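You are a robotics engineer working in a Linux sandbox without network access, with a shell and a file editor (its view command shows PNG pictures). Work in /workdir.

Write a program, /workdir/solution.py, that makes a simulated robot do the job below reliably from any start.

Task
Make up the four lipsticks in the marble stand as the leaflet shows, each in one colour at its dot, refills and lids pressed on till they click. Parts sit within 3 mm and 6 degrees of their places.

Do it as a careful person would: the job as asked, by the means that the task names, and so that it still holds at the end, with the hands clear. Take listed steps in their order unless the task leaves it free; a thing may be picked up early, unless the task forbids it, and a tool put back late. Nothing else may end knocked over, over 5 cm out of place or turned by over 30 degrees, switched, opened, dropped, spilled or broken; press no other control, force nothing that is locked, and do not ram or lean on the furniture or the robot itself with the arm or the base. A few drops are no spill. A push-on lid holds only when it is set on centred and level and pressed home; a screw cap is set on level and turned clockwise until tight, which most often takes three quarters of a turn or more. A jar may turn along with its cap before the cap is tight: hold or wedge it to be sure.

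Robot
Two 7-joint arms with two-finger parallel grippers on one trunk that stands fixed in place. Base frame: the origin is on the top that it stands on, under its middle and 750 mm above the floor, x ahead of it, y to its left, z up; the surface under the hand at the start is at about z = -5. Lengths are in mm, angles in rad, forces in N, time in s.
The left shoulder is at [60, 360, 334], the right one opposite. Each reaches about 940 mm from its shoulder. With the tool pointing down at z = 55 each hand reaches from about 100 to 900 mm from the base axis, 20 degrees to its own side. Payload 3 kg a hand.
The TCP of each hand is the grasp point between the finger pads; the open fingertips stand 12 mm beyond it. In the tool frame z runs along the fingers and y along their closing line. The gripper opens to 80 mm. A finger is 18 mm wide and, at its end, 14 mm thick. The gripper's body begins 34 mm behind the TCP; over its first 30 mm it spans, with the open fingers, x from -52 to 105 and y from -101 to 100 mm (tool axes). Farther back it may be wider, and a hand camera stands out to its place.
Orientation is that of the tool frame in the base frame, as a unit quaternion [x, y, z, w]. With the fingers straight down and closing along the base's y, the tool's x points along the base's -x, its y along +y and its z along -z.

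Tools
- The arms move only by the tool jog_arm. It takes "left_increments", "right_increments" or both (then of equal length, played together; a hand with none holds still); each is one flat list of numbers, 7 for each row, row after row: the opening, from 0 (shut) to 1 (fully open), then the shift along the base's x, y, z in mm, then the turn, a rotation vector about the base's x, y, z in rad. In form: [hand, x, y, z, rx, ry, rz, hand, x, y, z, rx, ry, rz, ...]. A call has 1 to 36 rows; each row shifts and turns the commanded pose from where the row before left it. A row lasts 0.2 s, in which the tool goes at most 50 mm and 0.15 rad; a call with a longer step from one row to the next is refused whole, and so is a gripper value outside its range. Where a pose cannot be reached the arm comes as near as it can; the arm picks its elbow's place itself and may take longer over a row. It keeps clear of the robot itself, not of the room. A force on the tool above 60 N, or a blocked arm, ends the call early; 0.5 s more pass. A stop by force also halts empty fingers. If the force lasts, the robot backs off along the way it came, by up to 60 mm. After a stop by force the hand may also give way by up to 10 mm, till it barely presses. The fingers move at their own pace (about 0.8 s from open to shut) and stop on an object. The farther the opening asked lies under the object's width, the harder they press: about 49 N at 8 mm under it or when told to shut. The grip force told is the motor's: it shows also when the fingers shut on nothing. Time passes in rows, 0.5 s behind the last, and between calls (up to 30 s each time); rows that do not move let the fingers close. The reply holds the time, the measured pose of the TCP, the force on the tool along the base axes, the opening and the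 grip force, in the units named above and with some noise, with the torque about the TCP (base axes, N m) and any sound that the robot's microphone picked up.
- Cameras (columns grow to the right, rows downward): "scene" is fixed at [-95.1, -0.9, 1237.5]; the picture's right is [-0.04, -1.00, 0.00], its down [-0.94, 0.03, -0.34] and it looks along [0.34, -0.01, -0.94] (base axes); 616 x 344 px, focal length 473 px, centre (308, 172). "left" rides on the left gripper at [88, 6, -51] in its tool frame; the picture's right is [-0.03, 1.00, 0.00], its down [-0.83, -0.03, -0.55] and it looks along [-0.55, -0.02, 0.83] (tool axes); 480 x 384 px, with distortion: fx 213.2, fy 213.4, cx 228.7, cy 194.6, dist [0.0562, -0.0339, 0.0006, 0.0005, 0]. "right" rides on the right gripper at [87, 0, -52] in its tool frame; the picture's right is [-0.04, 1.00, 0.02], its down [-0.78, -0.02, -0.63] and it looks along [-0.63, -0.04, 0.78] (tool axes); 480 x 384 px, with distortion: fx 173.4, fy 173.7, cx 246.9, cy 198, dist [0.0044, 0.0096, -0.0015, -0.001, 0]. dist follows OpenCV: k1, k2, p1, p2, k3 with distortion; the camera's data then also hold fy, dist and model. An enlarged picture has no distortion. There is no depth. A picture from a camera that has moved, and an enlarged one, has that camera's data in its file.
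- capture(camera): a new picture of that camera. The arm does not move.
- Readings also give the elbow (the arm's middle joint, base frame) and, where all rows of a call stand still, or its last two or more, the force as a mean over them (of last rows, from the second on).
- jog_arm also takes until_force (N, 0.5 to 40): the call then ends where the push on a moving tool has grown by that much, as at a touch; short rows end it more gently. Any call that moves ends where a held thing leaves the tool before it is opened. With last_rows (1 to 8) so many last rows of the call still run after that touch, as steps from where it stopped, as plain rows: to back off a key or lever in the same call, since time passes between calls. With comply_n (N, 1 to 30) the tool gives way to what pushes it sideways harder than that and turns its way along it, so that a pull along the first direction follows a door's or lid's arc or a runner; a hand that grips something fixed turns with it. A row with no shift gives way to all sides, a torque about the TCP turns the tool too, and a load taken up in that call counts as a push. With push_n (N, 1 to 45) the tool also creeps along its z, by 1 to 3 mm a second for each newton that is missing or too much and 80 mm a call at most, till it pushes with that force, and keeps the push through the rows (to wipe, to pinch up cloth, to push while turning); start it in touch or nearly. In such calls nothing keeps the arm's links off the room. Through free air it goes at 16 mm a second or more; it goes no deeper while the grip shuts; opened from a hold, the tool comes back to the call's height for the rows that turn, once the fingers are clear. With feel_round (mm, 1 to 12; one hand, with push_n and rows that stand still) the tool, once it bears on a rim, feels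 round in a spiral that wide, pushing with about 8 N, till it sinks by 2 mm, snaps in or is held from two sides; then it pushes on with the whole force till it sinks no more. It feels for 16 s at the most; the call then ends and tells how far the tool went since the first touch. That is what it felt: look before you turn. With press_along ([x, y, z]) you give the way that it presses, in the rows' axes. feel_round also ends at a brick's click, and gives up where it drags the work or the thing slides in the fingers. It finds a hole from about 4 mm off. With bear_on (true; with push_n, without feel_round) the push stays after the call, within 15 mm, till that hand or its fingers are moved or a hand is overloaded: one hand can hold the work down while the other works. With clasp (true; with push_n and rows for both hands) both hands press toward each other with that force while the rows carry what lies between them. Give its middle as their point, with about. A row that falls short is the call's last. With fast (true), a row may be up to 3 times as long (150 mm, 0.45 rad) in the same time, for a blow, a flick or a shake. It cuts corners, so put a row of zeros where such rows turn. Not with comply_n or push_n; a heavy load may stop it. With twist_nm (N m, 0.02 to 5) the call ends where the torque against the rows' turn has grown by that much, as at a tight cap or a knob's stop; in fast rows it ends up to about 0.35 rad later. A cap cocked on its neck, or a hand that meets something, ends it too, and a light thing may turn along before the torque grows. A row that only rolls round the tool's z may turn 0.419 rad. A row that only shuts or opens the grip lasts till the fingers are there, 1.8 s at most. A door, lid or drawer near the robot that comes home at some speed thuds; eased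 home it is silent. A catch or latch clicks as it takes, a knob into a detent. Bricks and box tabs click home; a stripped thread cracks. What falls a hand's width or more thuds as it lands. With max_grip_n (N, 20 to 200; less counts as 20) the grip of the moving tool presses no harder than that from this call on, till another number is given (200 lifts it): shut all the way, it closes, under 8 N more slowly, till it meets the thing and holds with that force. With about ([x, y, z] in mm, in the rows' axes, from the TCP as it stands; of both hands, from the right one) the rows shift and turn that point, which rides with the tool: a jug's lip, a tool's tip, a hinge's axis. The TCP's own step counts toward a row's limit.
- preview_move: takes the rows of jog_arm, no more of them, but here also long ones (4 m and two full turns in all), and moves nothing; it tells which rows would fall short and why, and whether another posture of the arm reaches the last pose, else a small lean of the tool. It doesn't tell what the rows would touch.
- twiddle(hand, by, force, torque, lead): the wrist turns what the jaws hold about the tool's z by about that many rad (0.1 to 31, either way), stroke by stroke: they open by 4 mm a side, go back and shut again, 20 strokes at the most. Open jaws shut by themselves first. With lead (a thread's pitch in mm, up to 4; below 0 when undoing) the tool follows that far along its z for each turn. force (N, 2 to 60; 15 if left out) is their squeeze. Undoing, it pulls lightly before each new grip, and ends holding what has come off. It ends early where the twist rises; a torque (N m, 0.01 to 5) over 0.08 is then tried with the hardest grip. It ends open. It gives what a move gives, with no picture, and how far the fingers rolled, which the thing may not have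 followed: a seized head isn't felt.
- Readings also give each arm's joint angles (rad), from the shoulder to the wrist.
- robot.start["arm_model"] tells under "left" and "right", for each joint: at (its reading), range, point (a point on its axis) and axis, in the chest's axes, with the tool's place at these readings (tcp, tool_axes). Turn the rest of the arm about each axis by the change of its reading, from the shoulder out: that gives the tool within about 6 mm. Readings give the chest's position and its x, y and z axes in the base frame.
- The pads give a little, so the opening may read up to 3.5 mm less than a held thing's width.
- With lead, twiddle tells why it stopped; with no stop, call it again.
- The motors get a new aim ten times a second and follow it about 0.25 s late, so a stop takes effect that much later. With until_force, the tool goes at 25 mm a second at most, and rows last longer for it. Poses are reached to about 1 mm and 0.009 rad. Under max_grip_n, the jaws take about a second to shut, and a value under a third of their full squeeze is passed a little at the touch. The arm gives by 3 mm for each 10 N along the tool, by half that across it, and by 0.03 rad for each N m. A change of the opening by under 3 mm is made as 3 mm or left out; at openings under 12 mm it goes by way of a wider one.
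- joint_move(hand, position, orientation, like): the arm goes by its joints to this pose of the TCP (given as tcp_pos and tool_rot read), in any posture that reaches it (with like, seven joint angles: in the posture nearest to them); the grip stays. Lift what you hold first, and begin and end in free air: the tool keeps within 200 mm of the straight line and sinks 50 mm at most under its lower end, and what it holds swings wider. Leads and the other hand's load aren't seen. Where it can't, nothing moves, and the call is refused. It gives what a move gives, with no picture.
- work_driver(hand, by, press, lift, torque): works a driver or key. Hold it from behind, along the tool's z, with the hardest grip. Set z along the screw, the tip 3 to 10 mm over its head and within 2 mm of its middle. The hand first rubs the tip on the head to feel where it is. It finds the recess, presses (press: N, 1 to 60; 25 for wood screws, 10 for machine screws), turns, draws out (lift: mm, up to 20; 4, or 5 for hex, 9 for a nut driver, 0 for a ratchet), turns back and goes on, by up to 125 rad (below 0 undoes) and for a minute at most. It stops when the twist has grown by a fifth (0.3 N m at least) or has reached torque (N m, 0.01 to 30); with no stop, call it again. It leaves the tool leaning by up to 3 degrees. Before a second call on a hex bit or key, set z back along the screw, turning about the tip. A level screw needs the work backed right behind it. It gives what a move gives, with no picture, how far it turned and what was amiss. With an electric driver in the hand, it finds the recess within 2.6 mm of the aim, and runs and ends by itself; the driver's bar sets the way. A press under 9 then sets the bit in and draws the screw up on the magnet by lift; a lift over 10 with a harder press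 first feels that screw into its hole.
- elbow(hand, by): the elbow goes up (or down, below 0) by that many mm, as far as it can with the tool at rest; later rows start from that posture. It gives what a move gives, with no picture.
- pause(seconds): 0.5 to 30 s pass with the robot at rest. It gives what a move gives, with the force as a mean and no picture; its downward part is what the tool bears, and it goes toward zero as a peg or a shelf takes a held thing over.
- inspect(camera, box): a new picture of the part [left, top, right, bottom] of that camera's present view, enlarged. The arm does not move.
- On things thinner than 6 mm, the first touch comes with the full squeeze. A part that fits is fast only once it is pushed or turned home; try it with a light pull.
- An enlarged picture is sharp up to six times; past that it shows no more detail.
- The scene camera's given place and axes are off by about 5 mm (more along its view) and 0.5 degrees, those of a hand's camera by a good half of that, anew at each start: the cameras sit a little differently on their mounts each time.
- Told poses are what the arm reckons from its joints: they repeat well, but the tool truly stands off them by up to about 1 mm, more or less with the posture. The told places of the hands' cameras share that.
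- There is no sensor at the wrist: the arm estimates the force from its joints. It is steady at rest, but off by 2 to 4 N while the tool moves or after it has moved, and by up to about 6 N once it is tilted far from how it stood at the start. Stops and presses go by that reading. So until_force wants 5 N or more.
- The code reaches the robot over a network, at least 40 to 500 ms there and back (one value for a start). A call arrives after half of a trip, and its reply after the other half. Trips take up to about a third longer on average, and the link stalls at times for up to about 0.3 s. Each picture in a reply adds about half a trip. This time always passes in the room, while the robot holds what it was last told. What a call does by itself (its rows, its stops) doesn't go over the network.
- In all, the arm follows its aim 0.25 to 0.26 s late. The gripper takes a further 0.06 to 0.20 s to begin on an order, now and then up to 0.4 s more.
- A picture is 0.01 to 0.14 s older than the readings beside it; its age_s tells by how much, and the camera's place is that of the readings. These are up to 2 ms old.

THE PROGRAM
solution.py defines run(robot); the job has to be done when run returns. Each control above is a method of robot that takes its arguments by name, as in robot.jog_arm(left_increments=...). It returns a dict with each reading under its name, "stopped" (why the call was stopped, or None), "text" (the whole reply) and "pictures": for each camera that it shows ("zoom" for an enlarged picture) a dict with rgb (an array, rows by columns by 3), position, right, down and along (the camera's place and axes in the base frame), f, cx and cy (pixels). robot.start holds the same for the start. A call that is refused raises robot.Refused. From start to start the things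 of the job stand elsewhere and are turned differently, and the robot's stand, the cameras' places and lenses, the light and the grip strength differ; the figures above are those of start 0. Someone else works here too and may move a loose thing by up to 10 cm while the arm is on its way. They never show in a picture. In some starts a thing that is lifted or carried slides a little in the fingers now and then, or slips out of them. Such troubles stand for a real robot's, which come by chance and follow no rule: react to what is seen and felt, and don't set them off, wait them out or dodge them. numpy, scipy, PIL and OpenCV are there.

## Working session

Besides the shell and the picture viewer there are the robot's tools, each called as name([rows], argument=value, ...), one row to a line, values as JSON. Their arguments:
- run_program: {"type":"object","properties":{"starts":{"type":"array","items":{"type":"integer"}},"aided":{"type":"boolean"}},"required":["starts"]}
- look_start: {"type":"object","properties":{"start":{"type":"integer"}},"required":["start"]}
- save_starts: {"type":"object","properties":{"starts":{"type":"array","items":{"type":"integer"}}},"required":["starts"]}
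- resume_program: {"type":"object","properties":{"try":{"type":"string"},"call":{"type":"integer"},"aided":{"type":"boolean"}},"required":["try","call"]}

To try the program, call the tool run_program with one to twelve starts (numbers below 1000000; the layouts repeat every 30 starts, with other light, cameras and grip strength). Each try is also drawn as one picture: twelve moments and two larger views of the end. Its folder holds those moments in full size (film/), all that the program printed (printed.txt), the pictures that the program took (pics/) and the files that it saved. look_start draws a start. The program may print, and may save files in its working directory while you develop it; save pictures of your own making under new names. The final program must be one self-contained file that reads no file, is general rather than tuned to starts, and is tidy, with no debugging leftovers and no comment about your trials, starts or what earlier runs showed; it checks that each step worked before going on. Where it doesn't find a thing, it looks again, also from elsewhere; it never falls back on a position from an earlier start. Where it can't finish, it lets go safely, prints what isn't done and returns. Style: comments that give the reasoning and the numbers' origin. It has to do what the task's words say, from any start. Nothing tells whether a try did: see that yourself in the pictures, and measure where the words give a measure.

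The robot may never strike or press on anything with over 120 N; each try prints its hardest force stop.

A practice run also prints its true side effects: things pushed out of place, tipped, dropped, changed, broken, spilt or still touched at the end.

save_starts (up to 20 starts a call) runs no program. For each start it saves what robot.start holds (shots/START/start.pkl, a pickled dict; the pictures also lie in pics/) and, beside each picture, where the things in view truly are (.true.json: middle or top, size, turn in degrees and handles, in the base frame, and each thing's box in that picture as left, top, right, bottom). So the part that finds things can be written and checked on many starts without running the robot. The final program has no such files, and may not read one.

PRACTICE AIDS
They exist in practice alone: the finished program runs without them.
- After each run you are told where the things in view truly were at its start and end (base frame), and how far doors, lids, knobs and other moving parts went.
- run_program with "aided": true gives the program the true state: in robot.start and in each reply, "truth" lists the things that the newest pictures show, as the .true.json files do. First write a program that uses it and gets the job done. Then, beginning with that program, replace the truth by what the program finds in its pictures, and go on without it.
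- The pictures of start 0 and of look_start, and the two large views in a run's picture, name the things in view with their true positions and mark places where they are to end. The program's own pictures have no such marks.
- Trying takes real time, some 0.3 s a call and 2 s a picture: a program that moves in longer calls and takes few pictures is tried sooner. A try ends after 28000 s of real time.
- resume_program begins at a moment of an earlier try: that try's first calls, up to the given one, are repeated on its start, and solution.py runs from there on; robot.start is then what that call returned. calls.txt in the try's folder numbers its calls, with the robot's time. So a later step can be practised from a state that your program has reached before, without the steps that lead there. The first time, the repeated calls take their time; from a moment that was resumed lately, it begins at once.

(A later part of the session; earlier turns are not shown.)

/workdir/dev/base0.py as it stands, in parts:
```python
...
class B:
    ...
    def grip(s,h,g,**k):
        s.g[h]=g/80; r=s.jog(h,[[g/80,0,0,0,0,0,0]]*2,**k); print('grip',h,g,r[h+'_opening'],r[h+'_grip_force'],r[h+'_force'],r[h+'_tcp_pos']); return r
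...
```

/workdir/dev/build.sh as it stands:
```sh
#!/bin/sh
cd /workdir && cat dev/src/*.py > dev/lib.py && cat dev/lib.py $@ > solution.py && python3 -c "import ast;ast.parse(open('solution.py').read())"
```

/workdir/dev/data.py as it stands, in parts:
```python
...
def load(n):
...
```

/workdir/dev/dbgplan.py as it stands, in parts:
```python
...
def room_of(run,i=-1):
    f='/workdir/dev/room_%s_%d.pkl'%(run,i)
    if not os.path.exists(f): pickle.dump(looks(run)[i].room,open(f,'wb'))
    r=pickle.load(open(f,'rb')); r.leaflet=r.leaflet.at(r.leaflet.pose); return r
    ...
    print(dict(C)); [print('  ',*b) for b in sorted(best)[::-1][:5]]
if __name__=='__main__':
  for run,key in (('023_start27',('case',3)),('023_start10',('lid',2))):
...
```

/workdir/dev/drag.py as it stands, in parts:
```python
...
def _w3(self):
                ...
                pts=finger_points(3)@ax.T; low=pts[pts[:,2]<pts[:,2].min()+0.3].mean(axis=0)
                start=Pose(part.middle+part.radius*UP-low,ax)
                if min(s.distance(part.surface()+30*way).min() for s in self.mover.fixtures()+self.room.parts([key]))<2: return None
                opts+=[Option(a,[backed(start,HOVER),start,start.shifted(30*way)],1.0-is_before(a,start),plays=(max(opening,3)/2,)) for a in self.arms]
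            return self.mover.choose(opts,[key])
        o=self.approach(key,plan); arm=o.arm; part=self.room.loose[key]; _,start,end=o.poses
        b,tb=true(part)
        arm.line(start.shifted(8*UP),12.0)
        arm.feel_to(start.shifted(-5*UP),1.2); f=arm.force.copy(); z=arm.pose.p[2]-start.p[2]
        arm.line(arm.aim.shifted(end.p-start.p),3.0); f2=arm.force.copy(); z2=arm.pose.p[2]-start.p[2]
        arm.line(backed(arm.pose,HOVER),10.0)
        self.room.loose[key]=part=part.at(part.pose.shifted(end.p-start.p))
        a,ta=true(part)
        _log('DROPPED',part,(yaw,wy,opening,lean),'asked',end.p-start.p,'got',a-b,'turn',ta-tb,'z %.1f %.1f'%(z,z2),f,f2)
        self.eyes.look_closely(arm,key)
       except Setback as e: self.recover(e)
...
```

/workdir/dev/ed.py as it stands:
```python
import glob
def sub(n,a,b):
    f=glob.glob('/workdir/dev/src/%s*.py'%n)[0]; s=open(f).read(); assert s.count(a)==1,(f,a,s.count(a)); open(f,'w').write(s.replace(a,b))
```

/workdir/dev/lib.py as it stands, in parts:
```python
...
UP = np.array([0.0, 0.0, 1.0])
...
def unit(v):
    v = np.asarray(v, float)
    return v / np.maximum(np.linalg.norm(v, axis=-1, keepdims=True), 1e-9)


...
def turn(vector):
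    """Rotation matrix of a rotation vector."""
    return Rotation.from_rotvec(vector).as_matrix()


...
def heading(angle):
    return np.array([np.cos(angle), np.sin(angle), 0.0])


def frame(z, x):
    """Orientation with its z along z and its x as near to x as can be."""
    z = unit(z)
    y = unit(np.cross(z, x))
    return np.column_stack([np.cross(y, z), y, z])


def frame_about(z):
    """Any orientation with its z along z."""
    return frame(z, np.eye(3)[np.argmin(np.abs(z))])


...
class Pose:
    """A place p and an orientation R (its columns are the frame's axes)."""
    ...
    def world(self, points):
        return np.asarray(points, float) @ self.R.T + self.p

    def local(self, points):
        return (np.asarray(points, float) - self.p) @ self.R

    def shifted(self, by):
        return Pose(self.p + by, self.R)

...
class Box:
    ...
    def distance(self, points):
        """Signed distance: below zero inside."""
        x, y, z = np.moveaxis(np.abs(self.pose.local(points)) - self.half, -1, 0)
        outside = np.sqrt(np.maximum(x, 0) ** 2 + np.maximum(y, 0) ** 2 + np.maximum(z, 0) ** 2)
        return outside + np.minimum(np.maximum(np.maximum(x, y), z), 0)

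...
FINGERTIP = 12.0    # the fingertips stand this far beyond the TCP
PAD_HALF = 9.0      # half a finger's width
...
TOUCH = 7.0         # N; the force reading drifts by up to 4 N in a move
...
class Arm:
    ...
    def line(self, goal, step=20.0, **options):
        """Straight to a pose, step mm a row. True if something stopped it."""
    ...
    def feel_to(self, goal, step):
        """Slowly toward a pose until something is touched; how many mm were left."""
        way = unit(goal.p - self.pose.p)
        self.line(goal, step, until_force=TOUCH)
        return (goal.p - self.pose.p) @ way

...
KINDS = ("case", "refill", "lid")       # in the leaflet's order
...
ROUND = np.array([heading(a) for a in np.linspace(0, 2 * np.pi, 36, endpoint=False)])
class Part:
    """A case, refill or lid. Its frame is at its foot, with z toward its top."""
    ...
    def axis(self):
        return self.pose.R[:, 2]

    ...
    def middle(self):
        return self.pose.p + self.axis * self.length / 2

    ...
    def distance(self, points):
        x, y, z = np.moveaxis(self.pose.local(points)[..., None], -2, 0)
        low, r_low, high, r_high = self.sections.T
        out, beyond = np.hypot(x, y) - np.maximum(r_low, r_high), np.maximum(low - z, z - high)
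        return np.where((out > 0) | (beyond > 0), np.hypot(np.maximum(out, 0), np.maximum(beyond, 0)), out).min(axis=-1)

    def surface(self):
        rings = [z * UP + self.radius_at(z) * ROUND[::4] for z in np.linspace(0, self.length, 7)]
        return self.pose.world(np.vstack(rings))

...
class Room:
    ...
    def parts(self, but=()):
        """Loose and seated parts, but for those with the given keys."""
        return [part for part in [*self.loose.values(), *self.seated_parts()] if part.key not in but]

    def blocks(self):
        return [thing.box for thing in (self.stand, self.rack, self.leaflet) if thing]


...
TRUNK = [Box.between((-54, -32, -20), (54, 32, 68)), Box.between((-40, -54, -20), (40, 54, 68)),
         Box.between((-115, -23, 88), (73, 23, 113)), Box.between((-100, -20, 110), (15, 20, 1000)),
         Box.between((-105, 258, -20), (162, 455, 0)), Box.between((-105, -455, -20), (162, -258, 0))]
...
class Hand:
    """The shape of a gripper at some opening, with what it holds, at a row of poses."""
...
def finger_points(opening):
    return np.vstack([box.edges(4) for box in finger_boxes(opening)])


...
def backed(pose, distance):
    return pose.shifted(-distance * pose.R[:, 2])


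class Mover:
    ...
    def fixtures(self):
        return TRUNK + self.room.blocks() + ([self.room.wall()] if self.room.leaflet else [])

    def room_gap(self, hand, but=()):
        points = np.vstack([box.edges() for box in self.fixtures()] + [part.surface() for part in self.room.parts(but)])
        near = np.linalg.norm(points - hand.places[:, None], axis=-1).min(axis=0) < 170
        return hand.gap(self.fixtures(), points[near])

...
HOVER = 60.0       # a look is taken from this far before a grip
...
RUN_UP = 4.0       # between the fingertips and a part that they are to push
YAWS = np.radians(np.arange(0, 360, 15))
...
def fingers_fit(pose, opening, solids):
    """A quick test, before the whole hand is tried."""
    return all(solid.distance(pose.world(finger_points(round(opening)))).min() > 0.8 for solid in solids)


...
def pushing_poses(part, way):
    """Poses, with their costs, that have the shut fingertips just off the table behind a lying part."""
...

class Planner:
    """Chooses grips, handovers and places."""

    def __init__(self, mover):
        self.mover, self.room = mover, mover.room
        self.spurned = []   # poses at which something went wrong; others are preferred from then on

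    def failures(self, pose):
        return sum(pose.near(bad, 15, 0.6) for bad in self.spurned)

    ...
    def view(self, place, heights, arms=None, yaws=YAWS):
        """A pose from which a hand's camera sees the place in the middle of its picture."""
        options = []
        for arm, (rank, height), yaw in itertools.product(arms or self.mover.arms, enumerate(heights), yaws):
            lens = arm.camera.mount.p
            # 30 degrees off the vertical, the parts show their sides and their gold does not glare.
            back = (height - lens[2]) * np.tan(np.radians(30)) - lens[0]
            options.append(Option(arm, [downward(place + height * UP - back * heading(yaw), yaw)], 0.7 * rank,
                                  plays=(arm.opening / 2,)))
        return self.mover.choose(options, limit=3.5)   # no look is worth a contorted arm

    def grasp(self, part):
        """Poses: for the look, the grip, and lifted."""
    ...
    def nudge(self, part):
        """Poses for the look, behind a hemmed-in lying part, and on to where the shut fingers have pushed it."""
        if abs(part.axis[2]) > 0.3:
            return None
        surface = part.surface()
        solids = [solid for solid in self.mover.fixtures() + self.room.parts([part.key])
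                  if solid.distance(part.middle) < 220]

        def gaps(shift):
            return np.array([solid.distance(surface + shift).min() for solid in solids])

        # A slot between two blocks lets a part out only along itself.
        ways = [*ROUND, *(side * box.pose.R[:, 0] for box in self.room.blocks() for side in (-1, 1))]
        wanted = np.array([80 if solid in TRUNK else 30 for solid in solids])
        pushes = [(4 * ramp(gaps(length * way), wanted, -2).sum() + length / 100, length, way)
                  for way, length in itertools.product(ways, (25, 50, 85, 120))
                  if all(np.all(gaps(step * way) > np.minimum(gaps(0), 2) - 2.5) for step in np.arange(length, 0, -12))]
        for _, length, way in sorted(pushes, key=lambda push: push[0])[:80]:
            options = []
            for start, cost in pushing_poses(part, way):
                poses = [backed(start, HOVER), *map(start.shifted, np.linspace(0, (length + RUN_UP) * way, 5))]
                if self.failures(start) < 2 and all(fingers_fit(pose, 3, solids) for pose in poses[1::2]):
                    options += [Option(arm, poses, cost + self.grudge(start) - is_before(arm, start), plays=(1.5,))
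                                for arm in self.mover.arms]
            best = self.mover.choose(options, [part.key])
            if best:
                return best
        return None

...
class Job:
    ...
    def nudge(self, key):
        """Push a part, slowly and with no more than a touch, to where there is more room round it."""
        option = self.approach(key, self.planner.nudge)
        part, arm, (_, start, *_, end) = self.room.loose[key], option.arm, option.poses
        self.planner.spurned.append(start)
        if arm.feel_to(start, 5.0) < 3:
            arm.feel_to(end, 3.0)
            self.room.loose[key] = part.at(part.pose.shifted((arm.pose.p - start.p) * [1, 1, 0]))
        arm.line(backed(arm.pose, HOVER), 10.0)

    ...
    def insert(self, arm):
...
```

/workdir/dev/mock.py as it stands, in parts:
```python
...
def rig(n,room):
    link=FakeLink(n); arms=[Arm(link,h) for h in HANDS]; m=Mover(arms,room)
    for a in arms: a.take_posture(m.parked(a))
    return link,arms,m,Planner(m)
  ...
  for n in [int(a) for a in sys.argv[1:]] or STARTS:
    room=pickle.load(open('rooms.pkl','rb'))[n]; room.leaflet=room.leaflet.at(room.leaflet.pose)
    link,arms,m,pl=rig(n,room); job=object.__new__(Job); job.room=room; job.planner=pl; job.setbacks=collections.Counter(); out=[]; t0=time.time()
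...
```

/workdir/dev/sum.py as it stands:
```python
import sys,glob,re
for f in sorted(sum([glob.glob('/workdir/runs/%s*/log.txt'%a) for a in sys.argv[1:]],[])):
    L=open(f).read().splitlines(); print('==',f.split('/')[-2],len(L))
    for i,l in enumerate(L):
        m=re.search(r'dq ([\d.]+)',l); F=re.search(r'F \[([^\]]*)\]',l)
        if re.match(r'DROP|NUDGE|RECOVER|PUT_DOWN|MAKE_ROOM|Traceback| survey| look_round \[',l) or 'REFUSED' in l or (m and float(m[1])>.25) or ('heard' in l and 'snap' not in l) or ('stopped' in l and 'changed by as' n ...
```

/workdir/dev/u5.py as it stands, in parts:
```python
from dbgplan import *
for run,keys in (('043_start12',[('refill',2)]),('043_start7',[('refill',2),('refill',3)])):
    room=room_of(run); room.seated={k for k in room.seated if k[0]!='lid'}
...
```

```bash
cd /workdir/dev && python3 sum.py 045 | cut -c1-200 | sed 's/  */ /g'
```

```text
== 045_start0 430
27 #31 52s joi r [312.2 -30.3 132.2] F [0.7 1.5 0.3] o 80.0 dq 0.80 
40 RECOVER there is no room for a hand at the orange refill
54 DROPPED orange refill (0, 180, 0, 0) asked [29.9 -2.3 0.1] got [1. 1. 0.] turn 90.0 z 0.4 -0.1 [0.7 1.5 1. ] [1.2 0.9 0. ]
60 look_round [ 500.9 -132.8 3.3]
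68 RECOVER the orange refill is not where it was
81 DROPPED orange refill (45, 0, 0, 0) asked [-29.9 2.2 0.1] got [-5. 0. 0.] turn 0.0 z 0.3 0.2 [-0.1 1.7 0.6] [ 0.3 1.6 -1.8]
87 RECOVER there is no room for a hand at the orange refill
101 DROPPED orange refill (0, 90, 10, 0) asked [ -2.2 -29.9 0.1] got [ -1. -18. 0.] turn -180.0 z -1.6 0.2 [0. 1.6 1.6] [-1.7 2.9 5.2]
106 RECOVER there is no room for a hand at the orange refill
120 DROPPED orange refill (0, 180, 0, 24) asked [29.9 -2.1 0. ] got [6. 1. 0.] turn 0.0 z 0.2 -0.7 [ 1.2 1.8 -0.3] [ 1.1 1.6 -1. ]
126 look_round [ 496.8 -148.6 3.2]
131 RECOVER the orange refill is not where it was
132 RECOVER there is no room for a hand at the pink refill
149 DROPPED pink refill (0, 180, 0, 0) asked [ 2.2 29.9 0.1] got [1. 3. 0.] turn -90.0 z 0.2 -0.2 [-0.1 0.6 0. ] [0.7 0.8 0.6]
154 RECOVER there is no room for a hand at the pink refill
168 DROPPED pink refill (90, 180, 0, 12) asked [ 2.5 29.9 0. ] got [0. 1. 0.] turn 0.0 z 0.1 0.0 [0.2 1. 1. ] [ 0.5 -0.7 -0.4]
185 DROPPED pink refill (0, 90, 10, 0) asked [29.9 -2.3 0.1] got [20. -2. 0.] turn -1.0 z -1.6 0.3 [0.8 0.7 1.4] [ 0.2 -0.6 4.7]
202 DROPPED pink refill (90, 20, 0, 0) asked [ 7.9 -28.9 0. ] got [ 0. -3. 0.] turn 1.0 z -0.0 0.5 [0.5 1. 0.6] [-0.3 1.2 -0.2]
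223 DROPPED pink refill (0, 180, 0, 24) asked [ 2.4 29.9 -0.1] got [0. 5. 0.] turn -2.0 z 0.1 -0.1 [-1. 1.6 0.6] [ 0.6 1.3 -0.5]
228 look_round [446.5 236.7 3.2]
233 RECOVER the pink refill is not where it was
234 RECOVER there is no room for a hand at the red lid
247 DROPPED red lid (0, 180, 0, 0) asked [23.5 18.7 0. ] got [15. 6. 0.] turn -91.0 z -0.3 -0.2 [-1.3 0.9 1.1] [-0.1 1.6 -0.5]
264 DROPPED red lid (45, 0, 0, 0) asked [-23.8 -18.3 0. ] got [-11. -8. 0.] turn 0.0 z -0.1 0.3 [-1. 0.6 -0.6] [1.4 1.9 2.3]
281 DROPPED red lid (90, 180, 0, 12) asked [23.7 18.4 -0.1] got [4. 2. 0.] turn 0.0 z -0.1 0.6 [0.2 1.6 2.9] [-2.3 -0.2 2.7]
286 RECOVER there is no room for a hand at the red lid
300 DROPPED red lid (90, 20, 0, 0) asked [-16.1 -25.3 -0. ] got [-7. -7. 0.] turn 0.0 z 0.1 0.1 [-1.8 0.9 1.1] [-2. 1.4 1.7]
305 RECOVER there is no room for a hand at the red lid
321 DROPPED orange lid (90, 0, 0, 0) asked [-2.4 29.9 -0. ] got [2. 1. 0.] turn 89.0 z 0.5 0.3 [-1. 0.4 1.1] [-1.1 0.6 2.1]
338 DROPPED orange lid (0, 180, 0, 0) asked [ 2.3 -29.9 -0. ] got [ -7. -10. 0.] turn -178.0 z 0.0 1.9 [0.1 0.8 1.5] [-0.1 3. 2.5]
355 DROPPED orange lid (45, 0, 0, 0) asked [-3. 29.8 -0. ] got [1. 4. 0.] turn 0.0 z 0.0 0.0 [-0.7 2.3 0.6] [-1.7 1.8 0.2]
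372 DROPPED orange lid (90, 180, 0, 12) asked [ 2.9 -29.9 -0. ] got [ 1. -3. 0.] turn 0.0 z -0.2 0.2 [-1.6 1.4 1.1] [-1.7 1.4 0.1]
389 DROPPED orange lid (0, 90, 10, 0) asked [-29.9 -2.9 -0. ] got [-29. -4. 0.] turn 0.0 z -1.1 -0.3 [-1.3 0.2 2. ] [-0.6 2.1 1. ]
406 DROPPED orange lid (90, 20, 0, 0) asked [-12.9 27.1 -0. ] got [-1. 3. 0.] turn 0.0 z -0.0 0.2 [-1.3 0.4 0.7] [-0.1 -0.4 -0.8]
423 DROPPED orange lid (0, 180, 0, 24) asked [ 3. -29.9 -0. ] got [-1. -8. 0.] turn 0.0 z -0.1 -0.1 [-0.3 -0.1 1.5] [-0.2 1.2 -0.3]
== 045_start12 543
32 #35 52s joi r [317.4 -97. 99. ] F [ 0.2 -0.4 0.6] o 0.0 dq 0.26 
41 RECOVER there is no room for a hand at the purple refill
42 RECOVER there is no room for a hand at the purple refill
43 RECOVER there is no room for a hand at the purple refill
58 DROPPED purple refill (90, 180, 0, 12) asked [ -3.7 -29.8 -0. ] got [2. 0. 0.] turn 90.0 z 0.2 0.3 [0.4 0.6 0. ] [ 0.4 0.9 -1.3]
64 RECOVER there is no room for a hand at the purple refill
79 DROPPED purple refill (90, 20, 0, 0) asked [-6.9 29.2 -0. ] got [-1. 1. 0.] turn 0.0 z 0.3 0.5 [-0.4 0.6 0.6] [ 0. 0.8 -0.5]
85 RECOVER there is no room for a hand at the purple refill
87 RECOVER there is no room for a hand at the orange refill
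101 DROPPED orange refill (0, 180, 0, 0) asked [-5. 29.6 -0. ] got [2. 1. 0.] turn -90.0 z 0.2 0.2 [0.2 0.5 1.5] [-0.3 0.4 -0.5]
119 DROPPED orange refill (45, 0, 0, 0) asked [ 5.1 -29.6 -0.1] got [0. 0. 0.] turn -1.0 z 0.4 0.8 [ 0.5 1. -0.2] [-0.3 1.6 0.2]
138 DROPPED orange refill (90, 180, 0, 12) asked [-4.4 29.7 0.2] got [-1. 1. 0.] turn 0.0 z 0.3 0.4 [ 0.9 1.4 -0.8] [ 0.3 0.3 -0.4]
143 RECOVER there is no room for a hand at the orange refill
158 DROPPED orange refill (90, 20, 0, 0) asked [ 14.2 -26.4 0.1] got [2. 1. 0.] turn -1.0 z 0.3 0.2 [ 0.1 1.1 -0.2] [ 0.5 0.6 -1.8]
177 DROPPED orange refill (0, 180, 0, 24) asked [-4.3 29.7 -0.1] got [-2. -1. 0.] turn -1.0 z 0.2 -0.3 [0.8 0.8 2.2] [1.4 0.3 0.6]
182 look_round [ 412.1 -101.1 1.4]
190 RECOVER the orange refill is not where it was
203 DROPPED red refill (90, 0, 0, 0) asked [ 9.6 28.4 0.2] got [1. 0. 0.] turn 89.0 z 0.4 0.3 [1.4 0.8 0.8] [0. 0.7 0.3]
222 DROPPED red refill (0, 180, 0, 0) asked [ -9.7 -28.4 -0.1] got [0. 0. 0.] turn 0.0 z 0.1 0.1 [-0.4 0.3 2.1] [1.1 1.9 0.9]
239 DROPPED red refill (45, 0, 0, 0) asked [ 9.7 28.4 -0.2] got [1. 2. 0.] turn -2.0 z 0.3 -0.2 [-0.2 -0.1 1.9] [ 0.1 -1.2 -0.1]
258 DROPPED red refill (90, 180, 0, 12) asked [-10.9 -27.9 0.1] got [-2. -2. 0.] turn 0.0 z -0.1 0.2 [ 1.5 -0.9 2.5] [1.6 1.5 0.9]
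263 RECOVER there is no room for a hand at the red refill
265 RECOVER there is no room for a hand at the red refill
279 DROPPED red refill (0, 180, 0, 24) asked [-10.6 -28.1 -0.1] got [1. 0. 0.] turn 0.0 z 0.0 -0.2 [ 0.3 -0.2 1.4] [0.9 1.3 0.6]
284 look_round [408.6 -53.4 1.4]
292 RECOVER the red refill is not where it was
306 DROPPED pink refill (90, 0, 0, 0) asked [12.7 27.2 0.1] got [0. 0. 0.] turn 0.0 z 0.5 0.2 [ 0.4 1.2 -0.5] [-0.7 1.5 -1.4]
312 RECOVER there is no room for a hand at the pink refill
314 RECOVER there is no room for a hand at the pink refill
315 RECOVER there is no room for a hand at the pink refill
316 RECOVER there is no room for a hand at the pink refill
330 DROPPED pink refill (90, 20, 0, 0) asked [ 2.5 29.9 0. ] got [1. 3. 0.] turn 0.0 z 0.3 0.3 [-1.3 0.2 0.3] [-0.1 0. -0.4]
335 RECOVER there is no room for a hand at the pink refill
352 DROPPED red lid (90, 0, 0, 0) asked [-28.5 9.4 -0. ] got [-1. -2. -1.] turn -270.0 z 0.3 0.5 [-0.5 0.6 1.5] [ 1. -0.2 0.9]
357 RECOVER there is no room for a hand at the red lid
371 DROPPED red lid (45, 0, 0, 0) asked [-28.5 9.4 0. ] got [-1. 1. 0.] turn -1.0 z 0.2 0.5 [-0.8 -0.3 2.3] [ 0.3 -0.4 1.3]
388 DROPPED red lid (90, 180, 0, 12) asked [28.4 -9.6 -0. ] got [ 3. -1. 1.] turn 0.0 z 0.0 -0.1 [0.6 0.4 2.2] [-0.3 0.2 -0.6]
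405 DROPPED red lid (0, 90, 10, 0) asked [ -9.6 -28.4 -0. ] got [ -4. -14. 0.] turn 0.0 z -1.1 0.2 [-1. 0.2 2.1] [-0.5 0.7 5.2]
422 DROPPED red lid (90, 20, 0, 0) asked [-30. -0.7 -0. ] got [ 0. 2. -1.] turn 0.0 z 0.4 0.5 [-0.3 0.3 0.9] [-0.2 0.6 0.9]
427 RECOVER there is no room for a hand at the red lid
445 DROPPED orange lid (90, 0, 0, 0) asked [ -1.2 -30. -0.1] got [ 5. -3. 0.] turn 90.0 z 0.7 1.1 [ 0.4 -0.2 0.1] [0.8 2.2 1.1]
450 RECOVER there is no room for a hand at the orange lid
464 DROPPED orange lid (45, 0, 0, 0) asked [ -1.5 -30. -0. ] got [ 2. -6. 0.] turn -1.0 z 0.1 1.5 [-1.2 0.6 -0.4] [-0.3 2.5 3. ]
481 DROPPED orange lid (90, 180, 0, 12) asked [ 2.3 29.9 -0. ] got [ 1. 1. -1.] turn 0.0 z 0.1 0.1 [ 0.5 2.1 -0.6] [ 1.1 0.9 -0.4]
499 DROPPED orange lid (0, 90, 10, 0) asked [29.9 -2.2 0.1] got [20. -1. 1.] turn 0.0 z -1.3 0.1 [-0.1 2.4 0.1] [0.4 0.8 1.4]
518 DROPPED orange lid (90, 20, 0, 0) asked [ 8.2 -28.9 -0.1] got [-3. -9. -1.] turn 0.0 z 0.1 0.3 [ 0.3 1.8 -0.7] [-0.4 1.5 0.6]
535 DROPPED orange lid (0, 180, 0, 24) asked [ 2. 29.9 0. ] got [0. 5. 1.] turn 0.0 z -0.1 -0.3 [0.3 1.3 0.8] [ 2.6 0.5 -0.4]
```

```bash
cd /workdir/dev && sed -i 's/1.2); f=arm.force.copy()/1.2); arm.line(arm.pose.shifted(-3.5*UP),1.5,rest=2); f=arm.force.copy()/' drag.py && ./build.sh dev/dbg.py dev/drag.py
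```

```text
(no output)
```

run_program(starts=[0], aided=true)

```text
start 0: the program ran to its end; ended at 564 s after 322 calls; force stops 0; side effects: none; picture: runs/046_start0/film.png
truly, at the start (base frame, mm): lipstick stand middle [320.0, -38.0, 6.0], turned -69.0 degrees; lipstick case middle [354.0, 224.0, 12.0], turned -46.0 degrees; lipstick case middle [416.0, 150.0, 12.0], turned 28.0 degrees; lipstick case middle [310.0, 134.0, 12.0], turned 16.0 degrees; lipstick case middle [352.0, -266.0, 12.0], turned 116.0 degrees; lipstick refill middle [423.0, -17.0, 28.0], turned -28.0 degrees; lipstick lid middle [496.0, 242.0, 6.0], turned 39.0 degrees; lipstick refill middle [471.0, -130.0, 3.0], turned -4.0 degrees; lipstick lid middle [428.0, -193.0, 6.0], turned -85.0 degrees; lipstick refill middle [423.0, 207.0, 3.0], turned 86.0 degrees; lipstick lid middle [247.0, -169.0, 6.0], turned 52.0 degrees; lipstick refill middle [423.0, 31.0, 28.0], turned -125.0 degrees; lipstick lid middle [286.0, -307.0, 6.0], turned 98.0 degrees; leaflet middle [620.0, -41.0, 119.0], turned -90.0 degrees; refill rack middle [423.0, 7.0, 5.0], turned -90.0 degrees
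truly, at the end (base frame, mm): lipstick stand middle [320.0, -38.0, 6.0], turned -69.0 degrees; lipstick case middle [354.0, 224.0, 12.0], turned -46.0 degrees; lipstick case middle [416.0, 150.0, 12.0], turned 28.0 degrees; lipstick case middle [310.0, 134.0, 12.0], turned 16.0 degrees; lipstick case middle [352.0, -266.0, 12.0], turned 116.0 degrees; lipstick refill middle [423.0, -17.0, 28.0], turned -28.0 degrees; lipstick lid middle [480.0, 219.0, 6.0], turned -51.0 degrees; lipstick refill middle [499.0, -149.0, 3.0], turned -94.0 degrees; lipstick lid middle [413.0, -225.0, 6.0], turned -172.0 degrees; lipstick refill middle [432.0, 241.0, 3.0], turned -4.0 degrees; lipstick lid middle [247.0, -169.0, 6.0], turned 52.0 degrees; lipstick refill middle [423.0, 31.0, 28.0], turned -125.0 degrees; lipstick lid middle [286.0, -307.0, 6.0], turned 98.0 degrees
Setback: there is no room for a hand at the orange refill.
Setback: there is no room for a hand at the orange refill.
Setback: there is no room for a hand at the orange refill.
Setback: there is no room for a hand at the orange refill.
Setback: there is no room for a hand at the orange refill.
Setback: there is no room for a hand at the pink refill.
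Setback: there is no room for a hand at the red lid.
Setback: there is no room for a hand at the red lid.
Not in place: red case, orange case, pink case, purple case, red refill, orange refill, pink refill, purple refill, red lid, orange lid, pink lid, purple lid.
```

```bash
cd /workdir/dev && python3 sum.py 046 | grep DROPPED | cut -c1-200 | sed 's/  */ /g'
```

```text
55 DROPPED orange refill (0, 180, 0, 0) asked [29.9 -2.3 0.1] got [29. -1. 0.] turn 90.0 z 0.1 -0.0 [-2.2 2.7 9.6] [-4.5 1.3 7.8]
81 DROPPED orange refill (0, 90, 10, 0) asked [ -2.2 -29.9 0. ] got [ -1. -18. 0.] turn -180.0 z -1.8 0.2 [-1.8 3.8 9.1] [-2.1 1.2 9.1]
108 DROPPED pink refill (0, 180, 0, 0) asked [ 2.1 29.9 0.1] got [ 0. 29. 0.] turn 90.0 z -0.1 -0.1 [ 0.7 -1.6 4.5] [-0.1 -3.7 5.7]
126 DROPPED pink refill (45, 0, 0, 0) asked [ -2.2 -29.9 0. ] got [ -2. -25. 0.] turn 0.0 z -0.2 0.0 [-1. -2.5 5.6] [0.7 5.3 5.5]
144 DROPPED pink refill (90, 180, 0, 12) asked [ 2.2 29.9 -0. ] got [-6. 27. 0.] turn 0.0 z -0.1 -4.0 [ 0.1 -1.4 7.6] [ 1.4 -1. -0.3]
162 DROPPED pink refill (0, 90, 10, 0) asked [29.9 -2.1 0.1] got [13. -1. 0.] turn -180.0 z -1.3 -0.0 [-2.3 -4.3 8.6] [ 1.5 -0.5 7.9]
180 DROPPED pink refill (90, 20, 0, 0) asked [ 8.1 -28.9 -0. ] got [ 4. -23. 0.] turn 0.0 z 0.0 -0.2 [-0.7 -2.1 7.4] [1.3 5.3 6.4]
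202 DROPPED pink refill (0, 180, 0, 24) asked [ 2.2 29.9 -0.1] got [ 0. 27. 0.] turn 0.0 z -0.2 -0.2 [-1.3 3.6 11.5] [-1.6 -4. 7.8]
220 DROPPED red lid (90, 0, 0, 0) asked [-23.5 -18.7 -0. ] got [-24. -16. 0.] turn -90.0 z -0.1 -0.3 [-1.3 0.2 9.7] [4.2 3.6 5.6]
238 DROPPED red lid (0, 180, 0, 0) asked [23.5 18.7 -0.1] got [22. 17. 0.] turn 0.0 z -0.7 -0.8 [-1.7 0. 9.3] [-6.3 -3.4 10.4]
256 DROPPED red lid (45, 0, 0, 0) asked [-23.4 -18.8 -0. ] got [-22. -18. 0.] turn 0.0 z -0.3 -0.4 [-0.8 -0.8 9. ] [4.8 5.3 8.7]
274 DROPPED red lid (90, 180, 0, 12) asked [23.3 18.9 -0.1] got [23. 17. 0.] turn 0.0 z -0.5 -0.4 [-1.2 0.4 11. ] [-5.7 -3.5 11.1]
294 DROPPED red lid (90, 20, 0, 0) asked [-15.5 -25.7 -0.1] got [-15. -23. 0.] turn 0.0 z -0.4 0.1 [-2.2 1.4 9.8] [ 3.4 5.6 10.9]
316 DROPPED orange lid (90, 0, 0, 0) asked [-2.5 29.9 -0.1] got [-5. 27. 0.] turn 90.0 z 0.3 -0.2 [-1. 2.7 5.8] [-0.7 -1.5 2.4]
334 DROPPED orange lid (0, 180, 0, 0) asked [ 2.4 -29.9 -0.1] got [ 3. -29. 0.] turn 0.0 z -0.5 -0.5 [-0.4 2.9 5.8] [-2.3 6.2 6.3]
352 DROPPED orange lid (45, 0, 0, 0) asked [-2.4 29.9 -0. ] got [-3. 28. 0.] turn 0.0 z -0.3 -0.2 [-0.5 3.9 7.4] [ 0.8 -2.4 4.8]
370 DROPPED orange lid (90, 180, 0, 12) asked [ 2.3 -29.9 -0. ] got [ 3. -29. 0.] turn 0.0 z -0.6 -0.5 [-1.6 2. 9.2] [-0.6 6.8 7.6]
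388 DROPPED orange lid (0, 90, 10, 0) asked [-29.9 -2.4 -0.1] got [-25. -2. 0.] turn -180.0 z -1.9 -0.8 [-2.2 3.9 8. ] [0.4 1. 8.2]
406 DROPPED orange lid (90, 20, 0, 0) asked [-12.6 27.2 -0.1] got [-11. 25. 0.] turn 0.0 z -0.2 -0.0 [-2. 3.3 6.8] [ 0. -4.7 5.2]
424 DROPPED orange lid (0, 180, 0, 24) asked [ 2.6 -29.9 -0. ] got [ 23. -52. 0.] turn 3.0 z -0.4 -4.0 [0.1 3.6 9.2] [-0.2 2.8 -0.6]
```

```bash
cd /workdir/dev && python3 - <<'E'
from ed import sub
sub('75','''class Planner:
''','''def dragging_poses(part, way):
    """The same, on its back. The fingertips stick to it better than the table does; crosswise it would roll off."""
    for yaw, lean in itertools.product(YAWS[::2], np.radians([0, 20, -20]) if abs(way @ part.axis) > 0.9 else ()):
        axes = turn(UP * yaw) @ frame(-UP, part.axis) @ turn([0, lean, 0])
        edge = axes @ [PAD_HALF * -np.sign(lean), 0, FINGERTIP]
        if not lean or abs(np.sin(yaw)) < 0.6:   # a leaning tip bears with one edge, which has to lie across the part
            yield Pose(part.middle + part.radius * UP - edge, axes), 2 + 6 * abs(lean)


class Planner:
''')
sub('75','''        """Poses for the look, behind a hemmed-in lying part, and on to where the shut fingers have pushed it."""''',
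'''        """Poses for the look, at a hemmed-in lying part, and on to where the shut fingers have slid it."""''')
sub('75','''        ways = [*ROUND, *(side * box.pose.R[:, 0] for box in self.room.blocks() for side in (-1, 1))]
''','''        lines = np.array([part.axis, *(box.pose.R[:, 0] for box in self.room.blocks())])
        ways = unit(np.vstack([ROUND, lines, -lines]) * [1, 1, 0])
''')
sub('75','''            for start, cost in pushing_poses(part, way):
''','''            for start, cost in (*pushing_poses(part, way), *dragging_poses(part, way)):
''')
sub('90','''        """Push a part, slowly and with no more than a touch, to where there is more room round it."""''',
'''        """Slide a part, slowly and with little more than a touch, to where there is more room round it."""''')
sub('90','''            arm.feel_to(end, 3.0)
''','''            sink = 3.5 * (start.p[2] - FINGERTIP > part.middle[2])   # on the part's back, that bears with 10 N
            arm.line(start.shifted(-sink * UP), 1.5)
            arm.line(end.shifted(-sink * UP), 3.0, until_force=TOUCH + 3 * sink)
''')
E
./build.sh dev/dbg.py; nproc; cat > mc.py <<'E'
from dbgplan import *
import multiprocessing as mp
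def solve(n,room,key):
    link,arms,m,pl=rig(n,room); out=[]
    for step in range(5):
        part=room.loose[key]; o=pl.grasp(part)
        if o: return True,out+['grasp %.1f%s'%(o.cost,'E'*(o.grip.squeeze<200))]
        g=pl.nudge(part)
        if not g: return False,out+['none']
        d=g.poses[-1].p-g.poses[1].p; top=g.poses[1].p[2]-FINGERTIP>part.middle[2]; d=d-unit(d)*(0 if top else RUN_UP)
        out.append(('drag' if top else 'push')+str(d[:2].round().astype(int).tolist())); pl.spurned.append(g.poses[1])
        room.loose[key]=part.at(part.pose.shifted(d))
    return False,out
def sample(seed):
    R=np.random.default_rng(seed); n=int(R.integers(30))
    room=pickle.load(open('rooms.pkl','rb'))[n]; room.leaflet=room.leaflet.at(room.leaflet.pose)
    kind=R.choice(['case','refill','refill','lid','lid']); kind=str(kind); key=(kind,int(R.integers(4)))
    for k in list(room.loose):
        if k!=key and (KINDS.index(k[0])<KINDS.index(kind) or (k[0]==kind and R.random()<.55)): del room.loose[k]; room.seated.add(k)
    p=room.loose[key]; solids=TRUNK+room.blocks()+room.parts([key])
    def at(xy,a): return p.at(Pose(np.array([*xy,room.table+p.radius])-heading(a)*p.length/2,frame_about(heading(a))))
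    while True:
        xy=room.stand.pose.p[:2]+R.normal(0,120,2); q=at(xy,R.uniform(0,7))
        g=min(s.distance(q.surface()).min() for s in solids)
        if 0<g<3 and room.leaflet.pose.local(q.middle)[1]<0 and q.middle[0]>0: break
    room.loose[key]=q; return n,room,key
def one(seed):
    n,room,key=sample(seed); q=room.loose[key]; t=time.time(); ok,out=solve(n,room,key)
    return ok,'%d L%d %s %s %s %s %.0fs'%(seed,n,q,q.middle[:2].round(),q.axis[:2].round(2),' '.join(out),time.time()-t)
if __name__=='__main__':
    if len(sys.argv)<2:
        for run,key in (('043_start12',('refill',2)),('043_start7',('refill',2)),('043_start7',('refill',3))):
            room=room_of(run); room.seated={k for k in room.seated if k[0]!='lid'}; print(run,solve(int(run.split('start')[1]),room,key))
    else:
        seeds=eval(sys.argv[1]); res=mp.Pool(os.cpu_count()).map(one,seeds,1)
        print(sum(r[0] for r in res),'of',len(res),'nudged',sum('[' in r[1].split(']',2)[2] for r in res),'drag',sum('drag' in r[1] for r in res))
        for ok,s in res:
            if not ok or len(seeds)<25: print(s)
E
python3 - <<'E'
import sys; sys.path.insert(0,'.')
from lib import *
p=Part('lid',0,Pose(np.array([0,0,11.5]),frame_about(heading(0.3))),1.0)
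for pose,c in list(dragging_poses(p,p.axis))[:6]:
    pts=pose.world(finger_points(3)); low=pts[pts[:,2]<pts[:,2].min()+.3].mean(axis=0); print(c,(low-p.middle).round(2))
E
python3 mc.py; time OMP_NUM_THREADS=1 python3 mc.py 'range(120)'
```

```text
2
2.0 [ 0.   0.  11.5]
4.094395102393195 [ 0.   0.  11.5]
4.094395102393195 [ 0.  -0.  11.5]
2.0 [-0.   0.  11.5]
4.094395102393195 [ 0.   0.  11.5]
4.094395102393195 [-0.   0.  11.5]
043_start12 (True, ['drag[0, 124]', 'grasp 10.4E'])
043_start7 (False, ['none'])
043_start7 (True, ['drag[-22, -122]', 'grasp 2.5'])multiprocessing.pool.RemoteTraceback: 
"""
Traceback (most recent call last):
  File "/workdir/dev/mc.py", line 28, in one
    n,room,key=sample(seed); q=room.loose[key]; t=time.time(); ok,out=solve(n,room,key)
               ~~~~~~^^^^^^
  File "/workdir/dev/mc.py", line 16, in sample
    room=pickle.load(open('rooms.pkl','rb'))[n]; room.leaflet=room.leaflet.at(room.leaflet.pose)
         ~~~~~~~~~~~~~~~~~~~~~~~~~~~~~~~~~~~^^^
KeyError: 14
"""

The above exception was the direct cause of the following exception:

Traceback (most recent call last):
  File "/workdir/dev/mc.py", line 35, in <module>
    seeds=eval(sys.argv[1]); res=mp.Pool(os.cpu_count()).map(one,seeds,1)
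                                 ~~~~~~~~~~~~~~~~~~~~~~~~~~~^^^^^^^^^^^^^
KeyError: 14

real	0m20.548s
user	0m40.014s
sys	0m0.338s
```

```bash
cd /workdir/dev && python3 - <<'E'
from ed import sub
sub('75','''def dragging_poses(part, way):
    """The same, on its back. The fingertips stick to it better than the table does; crosswise it would roll off."""
    for yaw, lean in itertools.product(YAWS[::2], np.radians([0, 20, -20]) if abs(way @ part.axis) > 0.9 else ()):
''','''def dragging_poses(part, shift):
    """The same, on its back: the fingertips stick to it better than the table does."""
    lag = np.linalg.norm(np.cross(shift, part.axis)) / 2   # crosswise the part rolls, and goes only half the way
    for yaw, lean in itertools.product(YAWS[::2], np.radians([0, 20, -20]) if lag < PAD_HALF - 2 else ()):
''')
sub('75','''            options = []
            for start, cost in (*pushing_poses(part, way), *dragging_poses(part, way)):
                poses = [backed(start, HOVER), *map(start.shifted, np.linspace(0, (length + RUN_UP) * way, 5))]
''','''            options, shift = [], (length + RUN_UP) * way
            for start, cost in (*pushing_poses(part, way), *dragging_poses(part, shift)):
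                poses = [backed(start, HOVER), *map(start.shifted, np.linspace(0, shift, 5))]
''')
E
./build.sh dev/dbg.py; sed -i "s/n=int(R.integers(30))/n=int(R.choice(list(pickle.load(open('rooms.pkl','rb')))))/" mc.py; python3 mc.py; time OMP_NUM_THREADS=1 timeout 560 python3 mc.py 'range(120)'
```

```text
043_start12 (True, ['drag[-5, 29]', 'grasp 14.2E'])
043_start7 (False, ['none'])
043_start7 (True, ['drag[-30, -84]', 'grasp 2.5'])multiprocessing.pool.RemoteTraceback: 
"""
Traceback (most recent call last):
  File "/workdir/dev/mc.py", line 28, in one
    n,room,key=sample(seed); q=room.loose[key]; t=time.time(); ok,out=solve(n,room,key)
               ~~~~~~^^^^^^
  File "/workdir/dev/mc.py", line 20, in sample
    p=room.loose[key]; solids=TRUNK+room.blocks()+room.parts([key])
      ~~~~~~~~~~^^^^^
KeyError: ('case', 0)
"""

The above exception was the direct cause of the following exception:

Traceback (most recent call last):
  File "/workdir/dev/mc.py", line 35, in <module>
    seeds=eval(sys.argv[1]); res=mp.Pool(os.cpu_count()).map(one,seeds,1)
                                 ~~~~~~~~~~~~~~~~~~~~~~~~~~~^^^^^^^^^^^^^
KeyError: ('case', 0)

real	1m7.892s
user	2m13.442s
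sys	0m0.556s
```

```bash
cd /workdir/dev && sed -i "s/p=room.loose\[key\]; solids/p=Part(*key,room.stand.pose,room.stand.scale); solids/" mc.py; time OMP_NUM_THREADS=1 timeout 560 python3 mc.py 'range(300)'
```

```text
293 of 300 nudged 16 drag 11
48 L3 orange refill [511. 109.] [-0.22  0.98] none 1s
106 L19 orange lid [401. 125.] [ 1.   -0.08] none 2s
144 L9 orange lid [ 81. -25.] [-0.94  0.35] none 30s
170 L24 pink lid [105. 249.] [0.98 0.19] push[-25, -5] none 188s
175 L23 red refill [170. 374.] [-0.12  0.99] none 19s
200 L2 red lid [71. 24.] [ 0.46 -0.89] none 18s
285 L23 orange case [ 76. -25.] [ 0.96 -0.27] none 27s
real	8m19.571s
user	16m17.520s
sys	0m1.018s
```

```bash
cd /workdir/dev && cat > u6.py <<'E'
from mc import *
for seed in eval(sys.argv[1]):
    n,room,key=sample(seed); link,arms,m,pl=rig(n,room); part=room.loose[key]; print(seed,part,part.middle,part.axis)
    surface=part.surface()
    solids=[s for s in m.fixtures()+room.parts([key]) if s.distance(part.middle)<80]
    for s in solids: print('  ',s if isinstance(s,Part) else ('box',s.pose.p,s.half), s.middle if isinstance(s,Part) else '', '%.1f'%s.distance(surface).min())
    gaps=lambda sh: np.array([s.distance(surface+sh).min() for s in solids])
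    for way in ROUND:
        length=25
        pen=min((gaps(step*way)-np.minimum(gaps(0),2)).min() for step in np.arange(length,0,-12))
        C=collections.Counter(); bestgap=-99
        for start,cost in (*pushing_poses(part,way),*dragging_poses(part,29*way)):
            poses=[backed(start,HOVER),*map(start.shifted,np.linspace(0,(length+RUN_UP)*way,5))]
            if not all(fingers_fit(p,3,solids) for p in poses[1::2]): C['fing']+=1; continue
            g=m.room_gap(Hand(arms[0],[p.p for p in poses],[p.R for p in poses],3),[key]).min(); bestgap=max(bestgap,g)
            C['ok' if g>=1 else 'body']+=1
        if (C['ok'] or C['body']) and pen>-7: print('  way',way,'pen %.1f'%pen,dict(C),'%.1f'%bestgap)
E
python3 u6.py 48,106
```

```text
48 orange refill [510.89 108.52   7.16] [-0.22  0.98  0.  ]
   ('box', array([475.  , 162.  ,   8.27]), array([91.89, 18.01,  9.  ]))  2.3
   ('box', array([600.06, 113.53, 127.55]), array([202.5 ,   7.  , 147.82]))  1.3
   red refill [429.88 155.26   7.16] 53.6
   purple refill [479.03 140.19  31.08] 19.2
106 orange lid [401.47 124.94   1.35] [ 1.   -0.08  0.  ]
   ('box', array([338.82,  16.58,   1.84]), array([106.01,  30.84,  11.56]))  0.3
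   ('box', array([462.  , 130.  ,  -0.09]), array([95.89, 18.79,  9.4 ]))  13.0
   red case [378.18  77.75  15.81] 27.3
   red lid [378.18  77.75  56.29] 38.8
   red refill [378.18  77.75  45.2 ] 35.1
  way [-0.87  0.5   0.  ] pen 0.1 {'fing': 360, 'body': 24} -0.6
  way [-0.94  0.34  0.  ] pen -1.4 {'fing': 374, 'body': 10} -4.1
  way [-0.98  0.17  0.  ] pen -4.2 {'fing': 382, 'body': 2} -19.7
```

```bash
cd /workdir/dev && python3 - <<'E'
from mc import *
n,room,key=sample(48); link,arms,m,pl=rig(n,room); part=room.loose[key]
solids=[s for s in m.fixtures()+room.parts([key]) if s.distance(part.middle)<80]
print(room.leaflet.pose.p,room.leaflet.pose.R[:,0],room.rack.pose.R[:,0])
for start,c in list(dragging_poses(part,np.array([0,-29.,0])))[:12]:
    print(start.p,start.R[:,1],c,[round(s.distance(start.world(finger_points(3))).min(),1) for s in solids])
E
```

```text
[520.69 103.79   3.03] [ 0.12 -0.99  0.  ] [ 0.12 -0.99  0.  ]
[510.89 108.52  27.29] [0.98 0.22 0.  ] 2.0 [np.float64(-2.0), np.float64(-0.1), np.float64(59.3), np.float64(19.4)]
[509.95 112.77  29.64] [0.98 0.22 0.  ] 4.094395102393195 [np.float64(-2.0), np.float64(0.7), np.float64(53.6), np.float64(14.5)]
[511.84 104.27  29.64] [0.98 0.22 0.  ] 4.094395102393195 [np.float64(-2.0), np.float64(0.7), np.float64(60.9), np.float64(15.5)]
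[510.89 108.52  27.29] [0.74 0.68 0.  ] 2.0 [np.float64(-2.0), np.float64(-1.4), np.float64(65.7), np.float64(27.2)]
[507.95 111.73  29.64] [0.74 0.68 0.  ] 4.094395102393195 [np.float64(-1.5), np.float64(1.3), np.float64(59.0), np.float64(19.8)]
[513.84 105.31  29.64] [0.74 0.68 0.  ] 4.094395102393195 [np.float64(-1.5), np.float64(-2.3), np.float64(71.3), np.float64(23.3)]
[510.89 108.52  27.29] [0.3  0.95 0.  ] 2.0 [np.float64(-2.0), np.float64(1.4), np.float64(61.1), np.float64(21.4)]
[510.89 108.52  27.29] [-0.22  0.98  0.  ] 2.0 [np.float64(0.7), np.float64(5.0), np.float64(57.2), np.float64(8.9)]
[510.89 108.52  27.29] [-0.68  0.74  0.  ] 2.0 [np.float64(-2.0), np.float64(-0.1), np.float64(57.3), np.float64(8.7)]
[510.89 108.52  27.29] [-0.95  0.3   0.  ] 2.0 [np.float64(-2.0), np.float64(-1.4), np.float64(56.2), np.float64(7.6)]
[509.59 104.37  29.64] [-0.95  0.3   0.  ] 4.094395102393195 [np.float64(-2.0), np.float64(0.5), np.float64(54.7), np.float64(6.6)]
[512.2  112.67  29.64] [-0.95  0.3   0.  ] 4.094395102393195 [np.float64(-2.0), np.float64(-1.2), np.float64(55.6), np.float64(10.7)]
```

```bash
cd /workdir/dev && python3 - <<'E'
from ed import sub
sub('75','''        edge = axes @ [PAD_HALF * -np.sign(lean), 0, FINGERTIP]
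        if not lean or abs(np.sin(yaw)) < 0.6:   # a leaning tip bears with one edge, which has to lie across the part
            yield Pose(part.middle + part.radius * UP - edge, axes), 2 + 6 * abs(lean)
''','''        # A leaning tip bears with one edge, which has to lie across the part.
        place = part.middle + part.radius * UP - axes @ [-PAD_HALF * np.sign(lean), 0, FINGERTIP]
        for aside in (0, 3, -3) if not lean or abs(np.sin(yaw)) < 0.6 else ():
            yield Pose(place + aside * np.cross(UP, part.axis), axes), 2 + 6 * abs(lean) + abs(aside)
''')
E
./build.sh dev/dbg.py; python3 mc.py '[48,106]'; python3 sum.py 043 | sed -n '/start14/,/start26/p' | grep -v survey | cut -c1-150 | head -60
```

```text
0 of 2 nudged 0 drag 0
48 L3 orange refill [511. 109.] [-0.22  0.98] none 2s
106 L19 orange lid [401. 125.] [ 1.   -0.08] none 2s
== 043_start14 1197
63 DROP orange case [297.4 199.3  90.6]
68 DROPPED [('case', (197.0, 215.0, 16.0), 0), ('case', (265.0, 431.0, 16.0), 0), ('case', (297.0, 199.0, 24.0), 0), ('case', (320.0, 21.0, 16.0), 0)]
70 RECOVER the orange case has slipped out of the right hand
205 DROP pink case [308.3 150.8  93.6]
210 DROPPED [('case', (285.0, 248.0, 24.0), 0), ('case', (297.0, 200.0, 24.0), 0), ('case', (309.0, 152.0, 24.0), 0), ('case', (322.0, 104.0, 24.0), 0
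212 RECOVER the pink case has slipped out of the right hand
239 DROP pink case [309.1 151.6  91.1]
244 DROPPED [('case', (285.0, 248.0, 24.0), 0), ('case', (297.0, 200.0, 24.0), 0), ('case', (302.0, 151.0, 33.0), 38), ('case', (322.0, 104.0, 24.0), 
246 RECOVER the pink case has slipped out of the right hand
264  look_round [289.3 149.   39.7]
269 RECOVER the pink case is not where it was
293 RECOVER the right hand did not get hold of the pink case
303  look_round [304.8 152.6  33.2]
308 RECOVER the pink case is not where it was
336 RECOVER the right hand did not get hold of the pink case
363 DROP pink case [371.9  54.4 142.1]
368 DROPPED [('case', (281.0, 247.0, 24.0), 0), ('case', (289.0, 199.0, 24.0), 0), ('case', (307.0, 101.0, 24.0), 0), ('case', (351.0, 53.0, 9.0), 90)
370 RECOVER the pink case has slipped out of the right hand
394 PUT_DOWN right
397 DROP pink case [339.9 -20.   87.2]
402 DROPPED [('case', (281.0, 247.0, 24.0), 0), ('case', (289.0, 199.0, 24.0), 0), ('case', (307.0, 101.0, 24.0), 0), ('case', (343.0, -20.0, 9.0), 90
404 RECOVER the pink case has slipped out of the right hand
445 DROP pink case [297.9 150.3 141.3]
446    #354 519s jog r [297.9 150.3 141.3] F [-0.3  0.  -0.1] o 36.0   heard: thud
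450 DROPPED [('case', (281.0, 247.0, 24.0), 0), ('case', (289.0, 199.0, 24.0), 0), ('case', (298.0, 150.0, 24.0), 0), ('case', (307.0, 101.0, 24.0), 0
452 RECOVER the pink case has slipped out of the right hand
581 DROP pink refill [371.2 355.   86.4]
586 DROPPED [('refill', (307.0, 100.0, 54.0), 0), ('refill', (384.0, 220.0, 7.0), 90), ('refill', (392.0, 377.0, 7.0), 90), ('refill', (459.0, -6.0, 7
588 RECOVER the pink refill has slipped out of the right hand
617 PUT_DOWN right
713 PUT_DOWN right
817 PUT_DOWN left
919    #697 REFUSED joint_move was refused: it found no way there; nothing moved
1056 PUT_DOWN left
1139 PUT_DOWN right
== 043_start21 1243
220 DROP purple case [240.   69.2  88.2]
225 DROPPED [('case', (245.0, 75.0, 29.0), 39), ('case', (332.0, 61.0, 21.0), 0), ('case', (378.0, 269.0, 13.0), 0)]
227 RECOVER the purple case has slipped out of the right hand
253 RECOVER the right hand did not get hold of the purple case
277 RECOVER the right hand did not get hold of the purple case
295 DROP pink case [378.5 269.  102.6]
300 DROPPED [('case', (245.0, 68.0, 29.0), 34), ('case', (334.0, 62.0, 21.0), 0), ('case', (378.0, 269.0, 13.0), 0), ('case', (380.0, 57.0, 21.0), 0)]
302 RECOVER the pink case has slipped out of the right hand
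328 DROP pink case [378.1 268.2 102.6]
333 DROPPED [('case', (245.0, 68.0, 29.0), 34), ('case', (334.0, 62.0, 21.0), 0), ('case', (380.0, 57.0, 21.0), 0), ('case', (383.0, 301.0, 7.0), 90)]
335 RECOVER the pink case has slipped out of the right hand
366 DROP pink case [370.7  53.4 140.4]
367    #280 403s jog r [370.8  53.3 140.4] F [-0.8  2.3  0. ] o 33.9   heard: thud
371 DROPPED [('case', (245.0, 68.0, 29.0), 34), ('case', (334.0, 62.0, 21.0), 0), ('case', (381.0, 57.0, 21.0), 0), ('case', (428.0, 253.0, 7.0), 90)]
373 RECOVER the pink case has slipped out of the right hand
405 RECOVER the right hand did not get hold of the purple case
422 PUT_DOWN right
448 DROP pink case [451.7  53.6 140.7]
449    #340 493s jog r [451.7  53.7 140.6] F [0.7 1.5 0.3] o 33.9   heard: thud
453 DROPPED [('case', (237.0, 51.0, 29.0), 47), ('case', (323.0, 54.0, 21.0), 0), ('case', (370.0, 55.0, 21.0), 0), ('case', (408.0, 112.0, 7.0), 90)]
455 RECOVER the pink case has slipped out of the right hand
480 RECOVER the right hand did not get hold of the purple case
522 DROP purple case [229.3  52.8 137.6]
```

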